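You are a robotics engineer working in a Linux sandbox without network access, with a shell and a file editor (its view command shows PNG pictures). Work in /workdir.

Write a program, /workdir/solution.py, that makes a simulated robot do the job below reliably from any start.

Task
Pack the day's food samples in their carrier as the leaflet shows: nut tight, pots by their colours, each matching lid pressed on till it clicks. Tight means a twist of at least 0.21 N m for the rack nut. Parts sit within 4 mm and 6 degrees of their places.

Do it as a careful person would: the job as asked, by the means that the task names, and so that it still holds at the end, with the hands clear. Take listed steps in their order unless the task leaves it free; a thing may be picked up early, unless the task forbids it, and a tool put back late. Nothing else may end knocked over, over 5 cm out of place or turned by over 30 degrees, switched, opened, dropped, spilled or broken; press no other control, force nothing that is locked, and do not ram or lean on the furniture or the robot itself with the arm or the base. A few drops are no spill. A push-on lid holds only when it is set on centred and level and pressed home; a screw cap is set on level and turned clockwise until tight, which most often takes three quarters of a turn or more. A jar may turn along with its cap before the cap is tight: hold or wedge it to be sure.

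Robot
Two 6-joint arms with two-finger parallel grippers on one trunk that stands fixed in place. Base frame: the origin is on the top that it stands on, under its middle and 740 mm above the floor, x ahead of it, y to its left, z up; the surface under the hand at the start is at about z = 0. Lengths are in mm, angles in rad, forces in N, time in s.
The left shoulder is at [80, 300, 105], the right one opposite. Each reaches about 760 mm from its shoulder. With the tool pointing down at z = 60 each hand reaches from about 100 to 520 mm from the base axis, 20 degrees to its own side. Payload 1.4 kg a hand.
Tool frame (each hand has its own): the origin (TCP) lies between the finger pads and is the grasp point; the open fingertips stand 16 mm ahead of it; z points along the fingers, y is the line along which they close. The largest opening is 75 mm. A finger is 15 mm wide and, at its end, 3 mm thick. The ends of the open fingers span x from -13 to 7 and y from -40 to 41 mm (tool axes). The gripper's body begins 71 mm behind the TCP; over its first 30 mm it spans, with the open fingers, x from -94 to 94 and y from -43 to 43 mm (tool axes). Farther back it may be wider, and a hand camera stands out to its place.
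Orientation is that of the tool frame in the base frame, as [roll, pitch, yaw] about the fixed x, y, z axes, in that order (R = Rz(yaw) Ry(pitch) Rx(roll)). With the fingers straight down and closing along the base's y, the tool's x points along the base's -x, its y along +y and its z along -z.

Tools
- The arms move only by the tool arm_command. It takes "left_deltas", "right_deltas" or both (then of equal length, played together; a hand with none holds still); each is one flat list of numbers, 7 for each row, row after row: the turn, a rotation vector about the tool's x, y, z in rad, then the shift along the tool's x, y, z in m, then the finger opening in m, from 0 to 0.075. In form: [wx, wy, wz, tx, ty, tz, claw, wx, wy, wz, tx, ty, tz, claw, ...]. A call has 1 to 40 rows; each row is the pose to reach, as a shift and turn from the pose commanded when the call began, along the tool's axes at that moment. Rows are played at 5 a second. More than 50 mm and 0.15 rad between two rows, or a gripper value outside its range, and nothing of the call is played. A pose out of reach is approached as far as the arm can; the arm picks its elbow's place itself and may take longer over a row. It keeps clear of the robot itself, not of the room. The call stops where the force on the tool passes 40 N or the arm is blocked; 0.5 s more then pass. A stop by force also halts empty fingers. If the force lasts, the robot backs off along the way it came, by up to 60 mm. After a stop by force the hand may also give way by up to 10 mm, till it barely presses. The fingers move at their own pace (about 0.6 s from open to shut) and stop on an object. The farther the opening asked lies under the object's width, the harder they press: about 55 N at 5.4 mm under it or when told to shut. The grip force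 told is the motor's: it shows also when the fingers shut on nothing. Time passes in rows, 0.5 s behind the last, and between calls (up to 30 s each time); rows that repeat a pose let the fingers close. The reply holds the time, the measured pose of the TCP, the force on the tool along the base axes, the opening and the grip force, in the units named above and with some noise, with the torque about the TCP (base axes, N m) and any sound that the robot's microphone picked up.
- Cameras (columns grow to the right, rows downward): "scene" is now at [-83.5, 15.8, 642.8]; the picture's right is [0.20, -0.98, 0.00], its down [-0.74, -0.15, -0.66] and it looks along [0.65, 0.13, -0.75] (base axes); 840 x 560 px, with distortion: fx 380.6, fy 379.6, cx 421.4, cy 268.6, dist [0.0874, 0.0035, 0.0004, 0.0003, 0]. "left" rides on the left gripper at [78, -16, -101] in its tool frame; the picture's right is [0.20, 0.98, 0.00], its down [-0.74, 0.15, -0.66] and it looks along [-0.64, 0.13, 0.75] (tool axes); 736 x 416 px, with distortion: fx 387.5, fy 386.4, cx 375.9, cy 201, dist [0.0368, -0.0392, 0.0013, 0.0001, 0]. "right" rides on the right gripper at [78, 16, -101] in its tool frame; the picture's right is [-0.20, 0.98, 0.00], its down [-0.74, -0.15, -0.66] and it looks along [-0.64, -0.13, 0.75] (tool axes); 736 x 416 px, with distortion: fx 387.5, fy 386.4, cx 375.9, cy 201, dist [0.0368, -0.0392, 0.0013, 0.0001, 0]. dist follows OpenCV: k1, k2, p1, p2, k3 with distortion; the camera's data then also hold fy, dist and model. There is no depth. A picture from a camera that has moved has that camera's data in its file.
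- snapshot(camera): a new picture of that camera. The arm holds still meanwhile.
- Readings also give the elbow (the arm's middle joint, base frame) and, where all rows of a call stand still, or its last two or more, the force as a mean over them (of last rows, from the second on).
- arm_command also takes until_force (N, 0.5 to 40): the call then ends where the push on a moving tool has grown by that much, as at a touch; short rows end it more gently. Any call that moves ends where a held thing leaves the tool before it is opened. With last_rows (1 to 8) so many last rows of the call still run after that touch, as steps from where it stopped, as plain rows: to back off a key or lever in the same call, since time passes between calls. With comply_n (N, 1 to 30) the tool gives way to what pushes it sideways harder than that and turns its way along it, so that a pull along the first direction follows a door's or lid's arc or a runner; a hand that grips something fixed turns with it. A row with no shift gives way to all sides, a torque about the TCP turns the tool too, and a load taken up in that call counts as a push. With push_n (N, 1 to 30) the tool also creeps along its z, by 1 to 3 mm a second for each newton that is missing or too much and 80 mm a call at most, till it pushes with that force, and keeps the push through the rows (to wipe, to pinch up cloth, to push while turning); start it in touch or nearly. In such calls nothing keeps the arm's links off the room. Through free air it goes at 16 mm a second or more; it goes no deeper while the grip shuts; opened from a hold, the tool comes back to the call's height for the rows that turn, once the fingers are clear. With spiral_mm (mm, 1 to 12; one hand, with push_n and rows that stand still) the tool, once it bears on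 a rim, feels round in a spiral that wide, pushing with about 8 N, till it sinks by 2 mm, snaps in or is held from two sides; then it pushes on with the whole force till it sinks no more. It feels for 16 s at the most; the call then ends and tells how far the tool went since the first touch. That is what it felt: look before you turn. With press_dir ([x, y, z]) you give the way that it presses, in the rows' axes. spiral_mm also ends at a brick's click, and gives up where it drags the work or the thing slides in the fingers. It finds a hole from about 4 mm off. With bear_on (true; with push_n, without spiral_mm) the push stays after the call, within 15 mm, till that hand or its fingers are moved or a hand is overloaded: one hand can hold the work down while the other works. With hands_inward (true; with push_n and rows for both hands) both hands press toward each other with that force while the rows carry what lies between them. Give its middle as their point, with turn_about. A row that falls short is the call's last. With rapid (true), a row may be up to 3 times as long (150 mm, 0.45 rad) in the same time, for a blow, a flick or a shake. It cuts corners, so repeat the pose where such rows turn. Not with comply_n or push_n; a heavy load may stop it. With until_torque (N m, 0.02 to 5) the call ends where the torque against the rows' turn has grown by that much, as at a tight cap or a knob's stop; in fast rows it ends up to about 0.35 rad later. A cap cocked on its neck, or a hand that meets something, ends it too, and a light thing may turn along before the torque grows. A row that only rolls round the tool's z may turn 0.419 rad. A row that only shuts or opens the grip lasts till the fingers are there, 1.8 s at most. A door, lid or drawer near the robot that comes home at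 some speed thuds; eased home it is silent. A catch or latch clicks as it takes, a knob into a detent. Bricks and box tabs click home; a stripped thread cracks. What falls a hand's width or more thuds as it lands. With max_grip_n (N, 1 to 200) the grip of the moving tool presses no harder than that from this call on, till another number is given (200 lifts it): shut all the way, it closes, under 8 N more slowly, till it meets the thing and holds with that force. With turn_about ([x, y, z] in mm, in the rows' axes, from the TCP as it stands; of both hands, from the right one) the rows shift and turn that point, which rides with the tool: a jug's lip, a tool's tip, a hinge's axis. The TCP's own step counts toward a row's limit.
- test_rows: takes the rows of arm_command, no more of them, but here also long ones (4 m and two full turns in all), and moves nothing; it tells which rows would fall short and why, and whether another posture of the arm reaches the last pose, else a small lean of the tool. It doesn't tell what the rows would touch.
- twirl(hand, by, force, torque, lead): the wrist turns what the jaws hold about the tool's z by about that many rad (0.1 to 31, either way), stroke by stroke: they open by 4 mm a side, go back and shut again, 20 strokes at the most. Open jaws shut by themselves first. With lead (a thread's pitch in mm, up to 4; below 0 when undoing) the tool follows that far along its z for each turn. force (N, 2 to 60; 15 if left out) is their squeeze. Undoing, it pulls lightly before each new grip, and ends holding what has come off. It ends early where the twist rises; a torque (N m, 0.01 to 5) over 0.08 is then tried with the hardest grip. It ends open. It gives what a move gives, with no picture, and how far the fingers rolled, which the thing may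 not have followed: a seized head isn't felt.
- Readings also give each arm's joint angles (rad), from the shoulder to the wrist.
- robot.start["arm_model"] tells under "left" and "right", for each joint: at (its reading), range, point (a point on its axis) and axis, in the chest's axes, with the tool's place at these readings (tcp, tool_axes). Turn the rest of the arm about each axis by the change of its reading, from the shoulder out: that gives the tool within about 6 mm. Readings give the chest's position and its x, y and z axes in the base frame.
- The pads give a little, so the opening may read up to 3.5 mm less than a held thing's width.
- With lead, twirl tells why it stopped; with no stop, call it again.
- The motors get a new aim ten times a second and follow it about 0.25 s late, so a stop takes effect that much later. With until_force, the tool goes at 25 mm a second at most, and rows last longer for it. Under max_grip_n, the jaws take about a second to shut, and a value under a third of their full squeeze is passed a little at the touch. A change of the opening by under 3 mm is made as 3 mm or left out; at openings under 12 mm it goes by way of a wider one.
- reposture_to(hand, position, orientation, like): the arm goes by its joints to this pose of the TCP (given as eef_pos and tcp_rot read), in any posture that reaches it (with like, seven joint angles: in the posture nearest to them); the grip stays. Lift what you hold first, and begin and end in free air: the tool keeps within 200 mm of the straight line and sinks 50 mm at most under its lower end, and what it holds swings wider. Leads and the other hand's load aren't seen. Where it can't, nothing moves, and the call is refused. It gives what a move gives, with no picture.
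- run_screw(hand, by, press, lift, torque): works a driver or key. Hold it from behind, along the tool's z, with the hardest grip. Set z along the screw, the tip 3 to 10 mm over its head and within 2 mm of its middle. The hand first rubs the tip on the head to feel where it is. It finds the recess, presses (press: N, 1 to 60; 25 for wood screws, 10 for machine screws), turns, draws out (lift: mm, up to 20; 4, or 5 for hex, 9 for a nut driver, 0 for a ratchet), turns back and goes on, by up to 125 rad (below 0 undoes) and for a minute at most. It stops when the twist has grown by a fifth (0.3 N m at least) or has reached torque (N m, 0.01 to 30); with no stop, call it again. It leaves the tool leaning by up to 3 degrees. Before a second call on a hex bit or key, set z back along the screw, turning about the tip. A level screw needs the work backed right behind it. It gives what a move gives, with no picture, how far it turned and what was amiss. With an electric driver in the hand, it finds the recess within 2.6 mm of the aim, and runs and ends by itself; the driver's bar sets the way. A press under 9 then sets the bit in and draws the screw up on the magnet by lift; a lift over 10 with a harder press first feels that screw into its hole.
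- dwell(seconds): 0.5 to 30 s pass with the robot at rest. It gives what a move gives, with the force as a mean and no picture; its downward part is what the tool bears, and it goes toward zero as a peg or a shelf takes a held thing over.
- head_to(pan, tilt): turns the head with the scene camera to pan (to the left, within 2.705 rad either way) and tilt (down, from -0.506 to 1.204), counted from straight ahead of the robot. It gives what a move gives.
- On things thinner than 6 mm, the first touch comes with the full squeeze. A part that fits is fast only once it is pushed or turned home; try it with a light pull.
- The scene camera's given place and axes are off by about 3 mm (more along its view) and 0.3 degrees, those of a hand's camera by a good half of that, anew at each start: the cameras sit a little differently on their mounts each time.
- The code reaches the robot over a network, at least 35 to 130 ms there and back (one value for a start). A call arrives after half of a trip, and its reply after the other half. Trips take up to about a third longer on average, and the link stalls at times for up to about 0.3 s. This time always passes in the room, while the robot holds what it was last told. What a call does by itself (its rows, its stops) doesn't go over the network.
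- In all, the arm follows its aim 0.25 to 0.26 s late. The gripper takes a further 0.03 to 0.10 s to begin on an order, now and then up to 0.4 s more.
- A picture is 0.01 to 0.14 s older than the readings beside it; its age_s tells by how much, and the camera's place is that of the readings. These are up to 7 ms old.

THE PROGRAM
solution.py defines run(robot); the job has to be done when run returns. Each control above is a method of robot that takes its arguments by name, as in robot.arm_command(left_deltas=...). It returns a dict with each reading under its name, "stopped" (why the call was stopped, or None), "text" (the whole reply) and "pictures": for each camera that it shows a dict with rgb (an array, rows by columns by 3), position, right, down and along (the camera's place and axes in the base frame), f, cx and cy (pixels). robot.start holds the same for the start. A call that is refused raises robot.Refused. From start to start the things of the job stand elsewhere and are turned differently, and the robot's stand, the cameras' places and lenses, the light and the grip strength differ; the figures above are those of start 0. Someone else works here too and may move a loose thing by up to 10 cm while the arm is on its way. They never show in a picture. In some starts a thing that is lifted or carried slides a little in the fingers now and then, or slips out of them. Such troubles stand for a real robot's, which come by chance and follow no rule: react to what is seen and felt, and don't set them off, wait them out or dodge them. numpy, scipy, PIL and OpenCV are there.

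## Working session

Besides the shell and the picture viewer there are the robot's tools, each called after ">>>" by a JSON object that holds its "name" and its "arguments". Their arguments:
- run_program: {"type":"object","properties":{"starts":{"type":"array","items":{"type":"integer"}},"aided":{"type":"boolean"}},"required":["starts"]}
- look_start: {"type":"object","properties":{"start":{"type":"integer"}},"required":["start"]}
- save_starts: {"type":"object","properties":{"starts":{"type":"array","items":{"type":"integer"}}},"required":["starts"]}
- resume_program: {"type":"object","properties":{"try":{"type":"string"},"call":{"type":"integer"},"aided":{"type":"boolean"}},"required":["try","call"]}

Start 0 reads:
clock: 0.0
left_eef_pos: [397.5, 294.0, 127.9]
left_tcp_rot: [-3.128, -0.005, -3.135]
left_force: [-1.3, -1.1, -0.1]
left_ft_torque: [-0.01, -0.01, 0.03]
left_width: 75.1
left_finger_force: 0.1
left_joint angles: [0.009, 0.438, 0.0, 1.279, 1.431, 1.557, 0.016]
left_elbow: [192.0, 298.9, 343.9]
right_eef_pos: [399.4, -294.0, 126.1]
right_tcp_rot: [3.13, -0.021, 3.138]
right_force: [1.8, -0.4, 1.0]
right_ft_torque: [-0.01, 0.01, 0.04]
right_width: 75.1
right_finger_force: 0.1
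right_joint angles: [0.009, 0.461, 0.0, 1.255, 1.447, 1.559, 0.014]
right_elbow: [196.9, -298.9, 341.0]
chest position: [-0.1, 0.2, 105.0]
chest axes: [[1.0, 0.0, 0.0], [0.0, 1.0, 0.0], [0.0, 0.0, 1.0]]
head pan, tilt: [0.202, 0.852]
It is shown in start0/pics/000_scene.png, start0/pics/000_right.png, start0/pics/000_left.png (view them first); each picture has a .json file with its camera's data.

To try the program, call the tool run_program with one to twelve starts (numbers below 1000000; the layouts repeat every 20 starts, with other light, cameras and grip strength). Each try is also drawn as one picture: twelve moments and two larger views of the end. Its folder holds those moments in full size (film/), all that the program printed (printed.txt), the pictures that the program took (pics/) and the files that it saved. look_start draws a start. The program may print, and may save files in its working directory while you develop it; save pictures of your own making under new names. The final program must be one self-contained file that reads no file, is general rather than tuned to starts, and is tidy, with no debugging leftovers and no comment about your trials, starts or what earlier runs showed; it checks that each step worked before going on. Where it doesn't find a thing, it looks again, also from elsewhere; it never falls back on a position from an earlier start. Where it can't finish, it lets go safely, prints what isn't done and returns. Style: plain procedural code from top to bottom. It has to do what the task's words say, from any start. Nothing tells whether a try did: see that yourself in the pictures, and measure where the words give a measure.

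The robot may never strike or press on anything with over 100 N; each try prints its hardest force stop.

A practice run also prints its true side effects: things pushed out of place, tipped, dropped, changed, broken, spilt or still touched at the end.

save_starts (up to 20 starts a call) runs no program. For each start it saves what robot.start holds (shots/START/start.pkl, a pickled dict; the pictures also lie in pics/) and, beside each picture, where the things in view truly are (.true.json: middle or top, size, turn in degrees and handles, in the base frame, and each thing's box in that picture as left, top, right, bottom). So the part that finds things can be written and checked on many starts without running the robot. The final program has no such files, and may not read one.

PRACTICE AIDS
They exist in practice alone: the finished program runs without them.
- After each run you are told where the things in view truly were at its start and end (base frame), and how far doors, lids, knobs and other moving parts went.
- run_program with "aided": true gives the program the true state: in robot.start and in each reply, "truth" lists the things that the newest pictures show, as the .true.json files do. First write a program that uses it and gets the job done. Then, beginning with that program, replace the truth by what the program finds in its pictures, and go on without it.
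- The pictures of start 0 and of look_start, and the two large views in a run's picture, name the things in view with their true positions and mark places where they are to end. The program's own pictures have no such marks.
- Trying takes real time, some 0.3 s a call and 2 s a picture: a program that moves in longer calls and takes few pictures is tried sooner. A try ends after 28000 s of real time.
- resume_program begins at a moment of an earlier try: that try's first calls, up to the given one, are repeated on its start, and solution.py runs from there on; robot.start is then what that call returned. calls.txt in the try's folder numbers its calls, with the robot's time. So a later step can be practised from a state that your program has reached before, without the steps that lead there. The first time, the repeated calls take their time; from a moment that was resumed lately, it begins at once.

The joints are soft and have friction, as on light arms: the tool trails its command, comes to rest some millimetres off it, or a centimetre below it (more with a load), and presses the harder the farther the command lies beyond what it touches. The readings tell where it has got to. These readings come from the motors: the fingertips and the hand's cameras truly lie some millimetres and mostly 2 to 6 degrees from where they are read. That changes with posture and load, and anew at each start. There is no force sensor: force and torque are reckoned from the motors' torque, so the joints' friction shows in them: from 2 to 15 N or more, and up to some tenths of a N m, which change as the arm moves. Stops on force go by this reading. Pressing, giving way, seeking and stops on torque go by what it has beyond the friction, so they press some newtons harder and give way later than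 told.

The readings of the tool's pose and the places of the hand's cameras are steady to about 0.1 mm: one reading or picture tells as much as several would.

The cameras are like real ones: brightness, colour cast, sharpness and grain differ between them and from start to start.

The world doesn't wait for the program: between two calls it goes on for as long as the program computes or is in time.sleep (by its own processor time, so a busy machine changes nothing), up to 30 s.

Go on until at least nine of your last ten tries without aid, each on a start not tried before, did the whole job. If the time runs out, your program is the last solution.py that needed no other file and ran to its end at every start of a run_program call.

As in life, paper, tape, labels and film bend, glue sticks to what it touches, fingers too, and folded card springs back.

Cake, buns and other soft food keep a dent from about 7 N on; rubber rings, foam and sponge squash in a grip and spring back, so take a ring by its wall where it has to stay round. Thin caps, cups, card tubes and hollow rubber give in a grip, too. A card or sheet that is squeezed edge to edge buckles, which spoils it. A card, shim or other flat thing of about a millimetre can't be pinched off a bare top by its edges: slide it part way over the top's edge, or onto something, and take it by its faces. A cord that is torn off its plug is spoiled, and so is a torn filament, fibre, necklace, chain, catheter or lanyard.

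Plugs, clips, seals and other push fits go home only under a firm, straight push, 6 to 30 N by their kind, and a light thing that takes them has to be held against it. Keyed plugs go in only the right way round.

```bash
cd /workdir; ls -laR . | head -50; cat start0/pics/*.json; nproc; free -g; python3 -V
```

```text
.:
total 16
drwxr-xr-x  4 agent agent 4096 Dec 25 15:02 .
drwxr-xr-x 22 root  root  4096 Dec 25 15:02 ..
drwxr-xr-x  2 agent agent 4096 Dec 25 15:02 pics
drwxr-xr-x  3 agent agent 4096 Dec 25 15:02 start0

./pics:
total 8
drwxr-xr-x 2 agent agent 4096 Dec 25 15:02 .
drwxr-xr-x 4 agent agent 4096 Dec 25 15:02 ..

./start0:
total 12
drwxr-xr-x 3 agent agent 4096 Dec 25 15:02 .
drwxr-xr-x 4 agent agent 4096 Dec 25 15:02 ..
drwxr-xr-x 2 agent agent 4096 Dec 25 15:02 pics

./start0/pics:
total 1572
drwxr-xr-x 2 agent agent   4096 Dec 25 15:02 .
drwxr-xr-x 3 agent agent   4096 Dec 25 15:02 ..
-rw-r--r-- 1 agent agent    271 Jan  1  1970 000_left.json
-rw-r--r-- 1 agent agent 387543 Jan  1  1970 000_left.png
-rw-r--r-- 1 agent agent    275 Jan  1  1970 000_right.json
-rw-r--r-- 1 agent agent 421631 Jan  1  1970 000_right.png
-rw-r--r-- 1 agent agent    271 Jan  1  1970 000_scene.json
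-rw-r--r-- 1 agent agent 774540 Jan  1  1970 000_scene.png
{"position": [319.8, 279.2, 229.6], "right": [-0.21, 0.9777, -0.011], "down": [0.7412, 0.1665, 0.6503], "along": [0.6376, 0.1284, -0.7597], "f": 387.5, "cx": 375.9, "cy": 201.0, "fy": 386.4, "dist": [0.0368, -0.0392, 0.0013, 0.0001, 0], "model": "radial", "age_s": 0.035}{"position": [324.2, -279.2, 229.4], "right": [0.2073, 0.9783, 0.0078], "down": [0.7516, -0.1644, 0.6387], "along": [0.6262, -0.1266, -0.7693], "f": 387.5, "cx": 375.9, "cy": 201.0, "fy": 386.4, "dist": [0.0368, -0.0392, 0.0013, 0.0001, 0], "model": "radial", "age_s": 0.026}{"position": [-83.5, 15.8, 642.8], "right": [0.2012, -0.9796, 0.0], "down": [-0.7368, -0.1513, -0.6589], "along": [0.6455, 0.1326, -0.7522], "f": 380.6, "cx": 421.4, "cy": 268.6, "fy": 379.6, "dist": [0.0874, 0.0035, 0.0004, 0.0003, 0], "model": "radial", "age_s": 0.017}2
               total        used        free      shared  buff/cache   available
Mem:               3           0           3           0           0           3
Swap:              0           0           0
Python 3.13.15
```

View /workdir/start0/pics/000_scene.png

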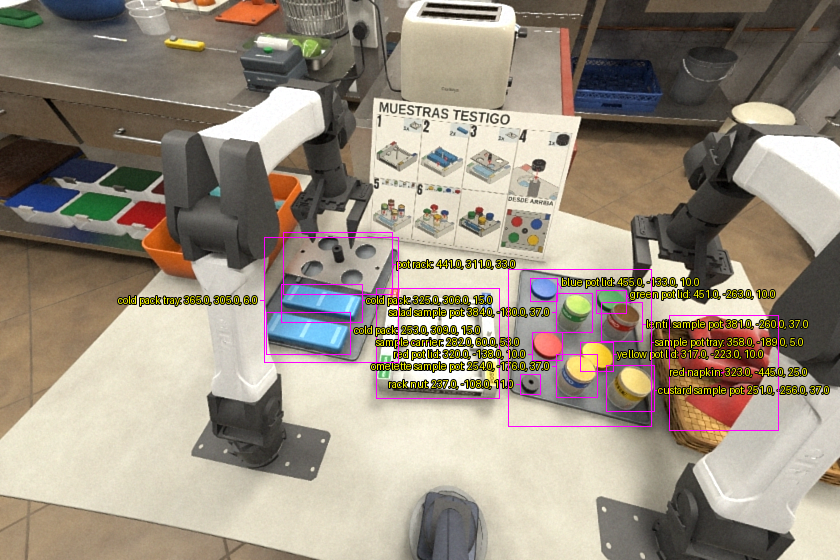

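View /workdir/start0/pics/000_left.png

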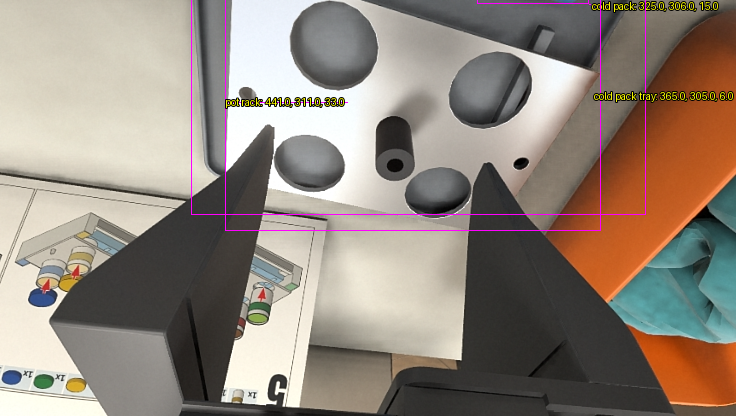

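View /workdir/start0/pics/000_right.png

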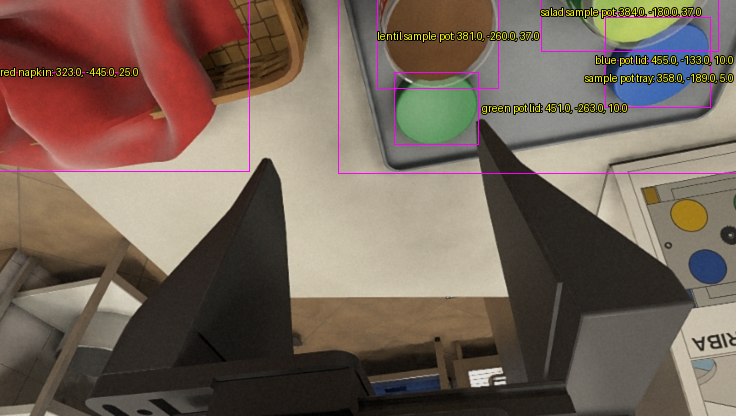

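>>> {"name": "save_starts", "arguments": {"starts": [0,1,2,3,4,5,6,7,8,9,10,11,12,13,14,15,16,17,18,19]}}

```text
shots/0: start.pkl, pics/000_scene.true.json, pics/000_right.true.json, pics/000_left.true.json
shots/1: start.pkl, pics/000_scene.true.json, pics/000_right.true.json, pics/000_left.true.json
shots/2: start.pkl, pics/000_scene.true.json, pics/000_right.true.json, pics/000_left.true.json
shots/3: start.pkl, pics/000_scene.true.json, pics/000_right.true.json, pics/000_left.true.json
shots/4: start.pkl, pics/000_scene.true.json, pics/000_right.true.json, pics/000_left.true.json
shots/5: start.pkl, pics/000_scene.true.json, pics/000_right.true.json, pics/000_left.true.json
shots/6: start.pkl, pics/000_scene.true.json, pics/000_right.true.json, pics/000_left.true.json
shots/7: start.pkl, pics/000_scene.true.json, pics/000_right.true.json, pics/000_left.true.json
shots/8: start.pkl, pics/000_scene.true.json, pics/000_right.true.json, pics/000_left.true.json
shots/9: start.pkl, pics/000_scene.true.json, pics/000_right.true.json, pics/000_left.true.json
shots/10: start.pkl, pics/000_scene.true.json, pics/000_right.true.json, pics/000_left.true.json
shots/11: start.pkl, pics/000_scene.true.json, pics/000_right.true.json, pics/000_left.true.json
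shots/12: start.pkl, pics/000_scene.true.json, pics/000_right.true.json, pics/000_left.true.json
shots/13: start.pkl, pics/000_scene.true.json, pics/000_right.true.json, pics/000_left.true.json
shots/14: start.pkl, pics/000_scene.true.json, pics/000_right.true.json, pics/000_left.true.json
shots/15: start.pkl, pics/000_scene.true.json, pics/000_right.true.json, pics/000_left.true.json
shots/16: start.pkl, pics/000_scene.true.json, pics/000_right.true.json, pics/000_left.true.json
shots/17: start.pkl, pics/000_scene.true.json, pics/000_right.true.json, pics/000_left.true.json
shots/18: start.pkl, pics/000_scene.true.json, pics/000_right.true.json, pics/000_left.true.json
shots/19: start.pkl, pics/000_scene.true.json, pics/000_right.true.json, pics/000_left.true.json
```

```bash
cd /workdir; ls shots/0 shots/0/pics; cat shots/0/pics/000_scene.true.json; echo; python3 -c "
import pickle
d=pickle.load(open('shots/0/start.pkl','rb'))
for k,v in d.items():
    if k=='pictures':
        for c,p in v.items(): print(c,{kk:(vv if kk!='rgb' else vv.shape) for kk,vv in p.items()})
    else: print(k,':',v)
"; pip list 2>/dev/null
```

```text
shots/0:
pics
start.pkl

shots/0/pics:
000_left.json
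000_left.png
000_left.true.json
000_right.json
000_right.png
000_right.true.json
000_scene.json
000_scene.png
000_scene.true.json
{"time_s": 0.0, "things": [{"name": "sample carrier", "centre": [282.0, 60.0, 53.0], "size": [200.0, 190.0, 105.0], "yaw": -82.0, "tilt": 0, "foot_top_z": [0.0, 105.0], "box": [376, 288, 499, 398]}, {"name": "cold pack", "centre": [253.0, 309.0, 15.0], "size": [152.0, 50.0, 22.0], "yaw": -92.0, "tilt": 0, "foot_top_z": [4.0, 26.0], "box": [266, 312, 350, 354]}, {"name": "cold pack", "centre": [325.0, 306.0, 15.0], "size": [152.0, 50.0, 22.0], "yaw": -92.0, "tilt": 0, "foot_top_z": [4.0, 26.0], "box": [281, 284, 362, 322]}, {"name": "pot rack", "centre": [441.0, 311.0, 33.0], "size": [200.0, 135.0, 41.0], "yaw": 85.0, "tilt": 0, "foot_top_z": [12.0, 53.0], "box": [283, 232, 392, 294]}, {"name": "lentil sample pot", "centre": [381.0, -260.0, 37.0], "size": [45.0, 45.0, 66.0], "yaw": -92.0, "tilt": 0, "foot_top_z": [4.0, 70.0], "box": [601, 302, 642, 341]}, {"name": "omelette sample pot", "centre": [254.0, -176.0, 37.0], "size": [45.0, 45.0, 66.0], "yaw": -92.0, "tilt": 0, "foot_top_z": [4.0, 70.0], "box": [556, 354, 597, 397]}, {"name": "salad sample pot", "centre": [384.0, -180.0, 37.0], "size": [45.0, 45.0, 66.0], "yaw": -92.0, "tilt": 0, "foot_top_z": [4.0, 70.0], "box": [556, 293, 592, 332]}, {"name": "custard sample pot", "centre": [251.0, -256.0, 37.0], "size": [45.0, 45.0, 66.0], "yaw": -92.0, "tilt": 0, "foot_top_z": [4.0, 70.0], "box": [606, 365, 654, 411]}, {"name": "rack nut", "centre": [237.0, -108.0, 11.0], "size": [28.0, 27.0, 14.0], "yaw": -100.0, "tilt": 0, "foot_top_z": [4.0, 18.0], "box": [520, 374, 540, 394]}, {"name": "red pot lid", "centre": [320.0, -138.0, 10.0], "size": [51.0, 51.0, 12.0], "yaw": -92.0, "tilt": 0, "foot_top_z":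 [4.0, 16.0], "box": [532, 332, 562, 360]}, {"name": "blue pot lid", "centre": [455.0, -133.0, 10.0], "size": [51.0, 51.0, 12.0], "yaw": -92.0, "tilt": 0, "foot_top_z": [4.0, 16.0], "box": [530, 278, 557, 301]}, {"name": "green pot lid", "centre": [451.0, -263.0, 10.0], "size": [51.0, 51.0, 12.0], "yaw": -92.0, "tilt": 0, "foot_top_z": [4.0, 16.0], "box": [596, 290, 626, 313]}, {"name": "yellow pot lid", "centre": [317.0, -223.0, 10.0], "size": [51.0, 51.0, 12.0], "yaw": -92.0, "tilt": 0, "foot_top_z": [4.0, 16.0], "box": [580, 342, 613, 371]}, {"name": "cold pack tray", "centre": [365.0, 305.0, 6.0], "size": [220.0, 290.0, 12.0], "yaw": -92.0, "tilt": 0, "foot_top_z": [0.0, 12.0], "box": [264, 237, 398, 362]}, {"name": "sample pot tray", "centre": [358.0, -189.0, 5.0], "size": [220.0, 290.0, 10.0], "yaw": -92.0, "tilt": 0, "foot_top_z": [0.0, 10.0], "box": [508, 269, 651, 426]}, {"name": "red napkin", "centre": [323.0, -445.0, 25.0], "corners": [[419.0, -407.0, 53.0], [270.0, -353.0, 6.0], [226.0, -447.0, 6.0], [350.0, -537.0, 49.0]], "top_z": 58.0, "own_corners": [[270.0, -353.0, 6.0], [270.0, -498.0, 7.0], [350.0, -537.0, 49.0], [384.0, -357.0, 6.0]], "lies_open": 0.35, "box": [669, 315, 778, 430]}]}
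stopped : None
text : clock: 0.0
left_eef_pos: [397.5, 294.0, 127.9]
left_tcp_rot: [-3.128, -0.005, -3.135]
left_force: [-1.3, -1.1, -0.1]
left_ft_torque: [-0.01, -0.01, 0.03]
left_width: 75.1
left_finger_force: 0.1
left_joint angles: [0.009, 0.438, 0.0, 1.279, 1.431, 1.557, 0.016]
left_elbow: [192.0, 298.9, 343.9]
right_eef_pos: [399.4, -294.0, 126.1]
right_tcp_rot: [3.13, -0.021, 3.138]
right_force: [1.8, -0.4, 1.0]
right_ft_torque: [-0.01, 0.01, 0.04]
right_width: 75.1
right_finger_force: 0.1
right_joint angles: [0.009, 0.461, 0.0, 1.255, 1.447, 1.559, 0.014]
right_elbow: [196.9, -298.9, 341.0]
chest position: [-0.1, 0.2, 105.0]
chest axes: [[1.0, 0.0, 0.0], [0.0, 1.0, 0.0], [0.0, 0.0, 1.0]]
head pan, tilt: [0.202, 0.852]
clock : 0.0
left_eef_pos : [397.5, 294.0, 127.9]
left_tcp_rot : [-3.128, -0.005, -3.135]
left_force : [-1.3, -1.1, -0.1]
left_ft_torque : [-0.01, -0.01, 0.03]
left_width : 75.1
left_finger_force : 0.1
left_joint angles : [0.009, 0.438, 0.0, 1.279, 1.431, 1.557, 0.016]
left_elbow : [192.0, 298.9, 343.9]
right_eef_pos : [399.4, -294.0, 126.1]
right_tcp_rot : [3.13, -0.021, 3.138]
right_force : [1.8, -0.4, 1.0]
right_ft_torque : [-0.01, 0.01, 0.04]
right_width : 75.1
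right_finger_force : 0.1
right_joint angles : [0.009, 0.461, 0.0, 1.255, 1.447, 1.559, 0.014]
right_elbow : [196.9, -298.9, 341.0]
chest position : [-0.1, 0.2, 105.0]
chest axes : [[1.0, 0.0, 0.0], [0.0, 1.0, 0.0], [0.0, 0.0, 1.0]]
head pan, tilt : [0.202, 0.852]
scene {'position': array([-83.5,  15.8, 642.8]), 'right': array([ 0.2012, -0.9796,  0.    ]), 'down': array([-0.7368, -0.1513, -0.6589]), 'along': array([ 0.6455,  0.1326, -0.7522]), 'f': 380.6, 'cx': 421.4, 'cy': 268.6, 'fy': 379.6, 'dist': array([0.0874, 0.0035, 0.0004, 0.0003, 0.    ]), 'model': 'radial', 'age_s': 0.017, 'rgb': (560, 840, 3)}
right {'position': array([ 324.2, -279.2,  229.4]), 'right': array([0.2073, 0.9783, 0.0078]), 'down': array([ 0.7516, -0.1644,  0.6387]), 'along': array([ 0.6262, -0.1266, -0.7693]), 'f': 387.5, 'cx': 375.9, 'cy': 201.0, 'fy': 386.4, 'dist': array([ 0.0368, -0.0392,  0.0013,  0.0001,  0.    ]), 'model': 'radial', 'age_s': 0.026, 'rgb': (416, 736, 3)}
left {'position': array([319.8, 279.2, 229.6]), 'right': array([-0.21  ,  0.9777, -0.011 ]), 'down': array([0.7412, 0.1665, 0.6503]), 'along': array([ 0.6376,  0.1284, -0.7597]), 'f': 387.5, 'cx': 375.9, 'cy': 201.0, 'fy': 386.4, 'dist': array([ 0.0368, -0.0392,  0.0013,  0.0001,  0.    ]), 'model': 'radial', 'age_s': 0.035, 'rgb': (416, 736, 3)}
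arm_model : {'left': {'at': [0.00873, 0.43755, 0.0, 1.27845, 1.43134, 1.55736, 0.01641], 'range': [[-2.58309, 3.01942], [-1.53589, 2.05949], [0.0, 0.0], [0.03491, 3.05433], [-1.53589, 1.53589], [0.03491, 3.10669], [-2.05949, 2.05949]], 'point': [[60.0, 300.0, -40.9], [80.0, 299.8, 0.0], [80.0, 299.8, 0.0], [191.8, 298.8, 239.2], [442.9, 296.6, 263.1], [482.0, 296.3, 188.9], [442.3, 296.2, 153.8]], 'axis': [[0.0, 0.0, -1.0], [0.0088, 1.0, 0.0], [0.0, 0.0, 0.0], [0.0088, 1.0, 0.0], [0.0088, 1.0, 0.0], [0.9999, -0.0088, -0.0057], [0.0058, 0.0134, 0.9999]], 'slides': [False, False, False, False, False, False, False], 'tcp': [397.5, 294.1, 23.1], 'tool_axes': [[-1.0, -0.0075, 0.0059], [-0.0076, 0.9999, -0.0133], [-0.0058, -0.0134, -0.9999]]}, 'right': {'at': [0.00942, 0.46112, 0.0, 1.25437, 1.4474, 1.55875, 0.01379], 'range': [[-2.58309, 3.01942], [-1.53589, 2.05949], [0.0, 0.0], [0.03491, 3.05433], [-1.53589, 1.53589], [0.03491, 3.10669], [-2.05949, 2.05949]], 'point': [[60.0, -300.0, -40.9], [80.0, -299.8, 0.0], [80.0, -299.8, 0.0], [197.5, -298.7, 236.5], [448.6, -296.3, 260.5], [486.5, -295.9, 185.7], [446.2, -295.9, 151.2]], 'axis': [[0.0, 0.0, 1.0], [-0.0095, 1.0, 0.0], [0.0, 0.0, 0.0], [-0.0095, 1.0, 0.0], [-0.0095, 1.0, 0.0], [-0.9997, -0.0095, 0.0213], [-0.0214, 0.0118, -0.9997]], 'slides': [False, False, False, False, False, False, False], 'tcp': [399.4, -294.2, 21.2], 'tool_axes': [[-0.9998, 0.0043, 0.0214], [0.0045, 0.9999, 0.0117], [-0.0214, 0.0118, -0.9997]]}}
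```

View /workdir/shots/0/pics/000_scene.png

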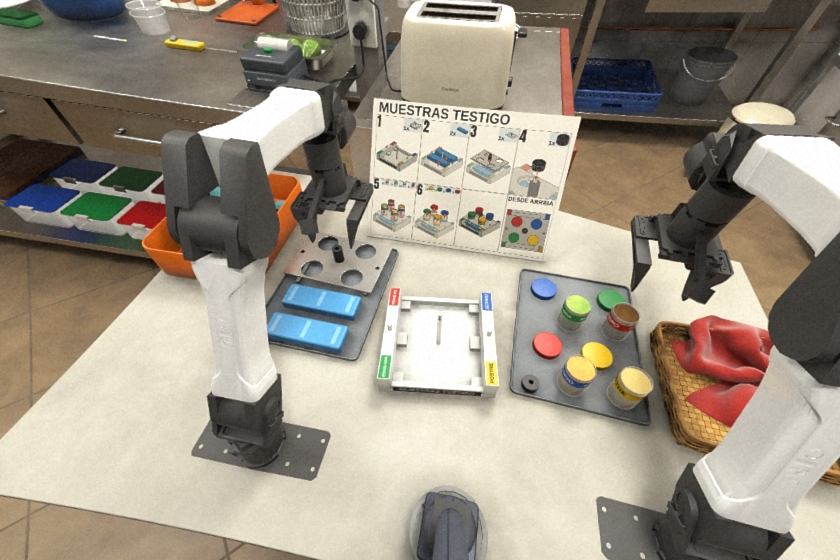

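```bash
cd /workdir; mkdir -p v; python3 -c "
from PIL import Image
im=Image.open('shots/0/pics/000_scene.png')
im.crop((360,90,590,270)).resize((1380,1080),Image.LANCZOS).save('v/a.png')
im.crop((255,225,665,435)).resize((1640,840),Image.LANCZOS).save('v/b.png')
W=Image.new('RGB',(560*3,373*3))
for k in range(9):
    W.paste(Image.open(f'shots/{k+1}/pics/000_scene.png').resize((560,373),Image.LANCZOS),((k%3)*560,(k//3)*373))
W.save('v/c.png')
"
```

```text
(no output)
```

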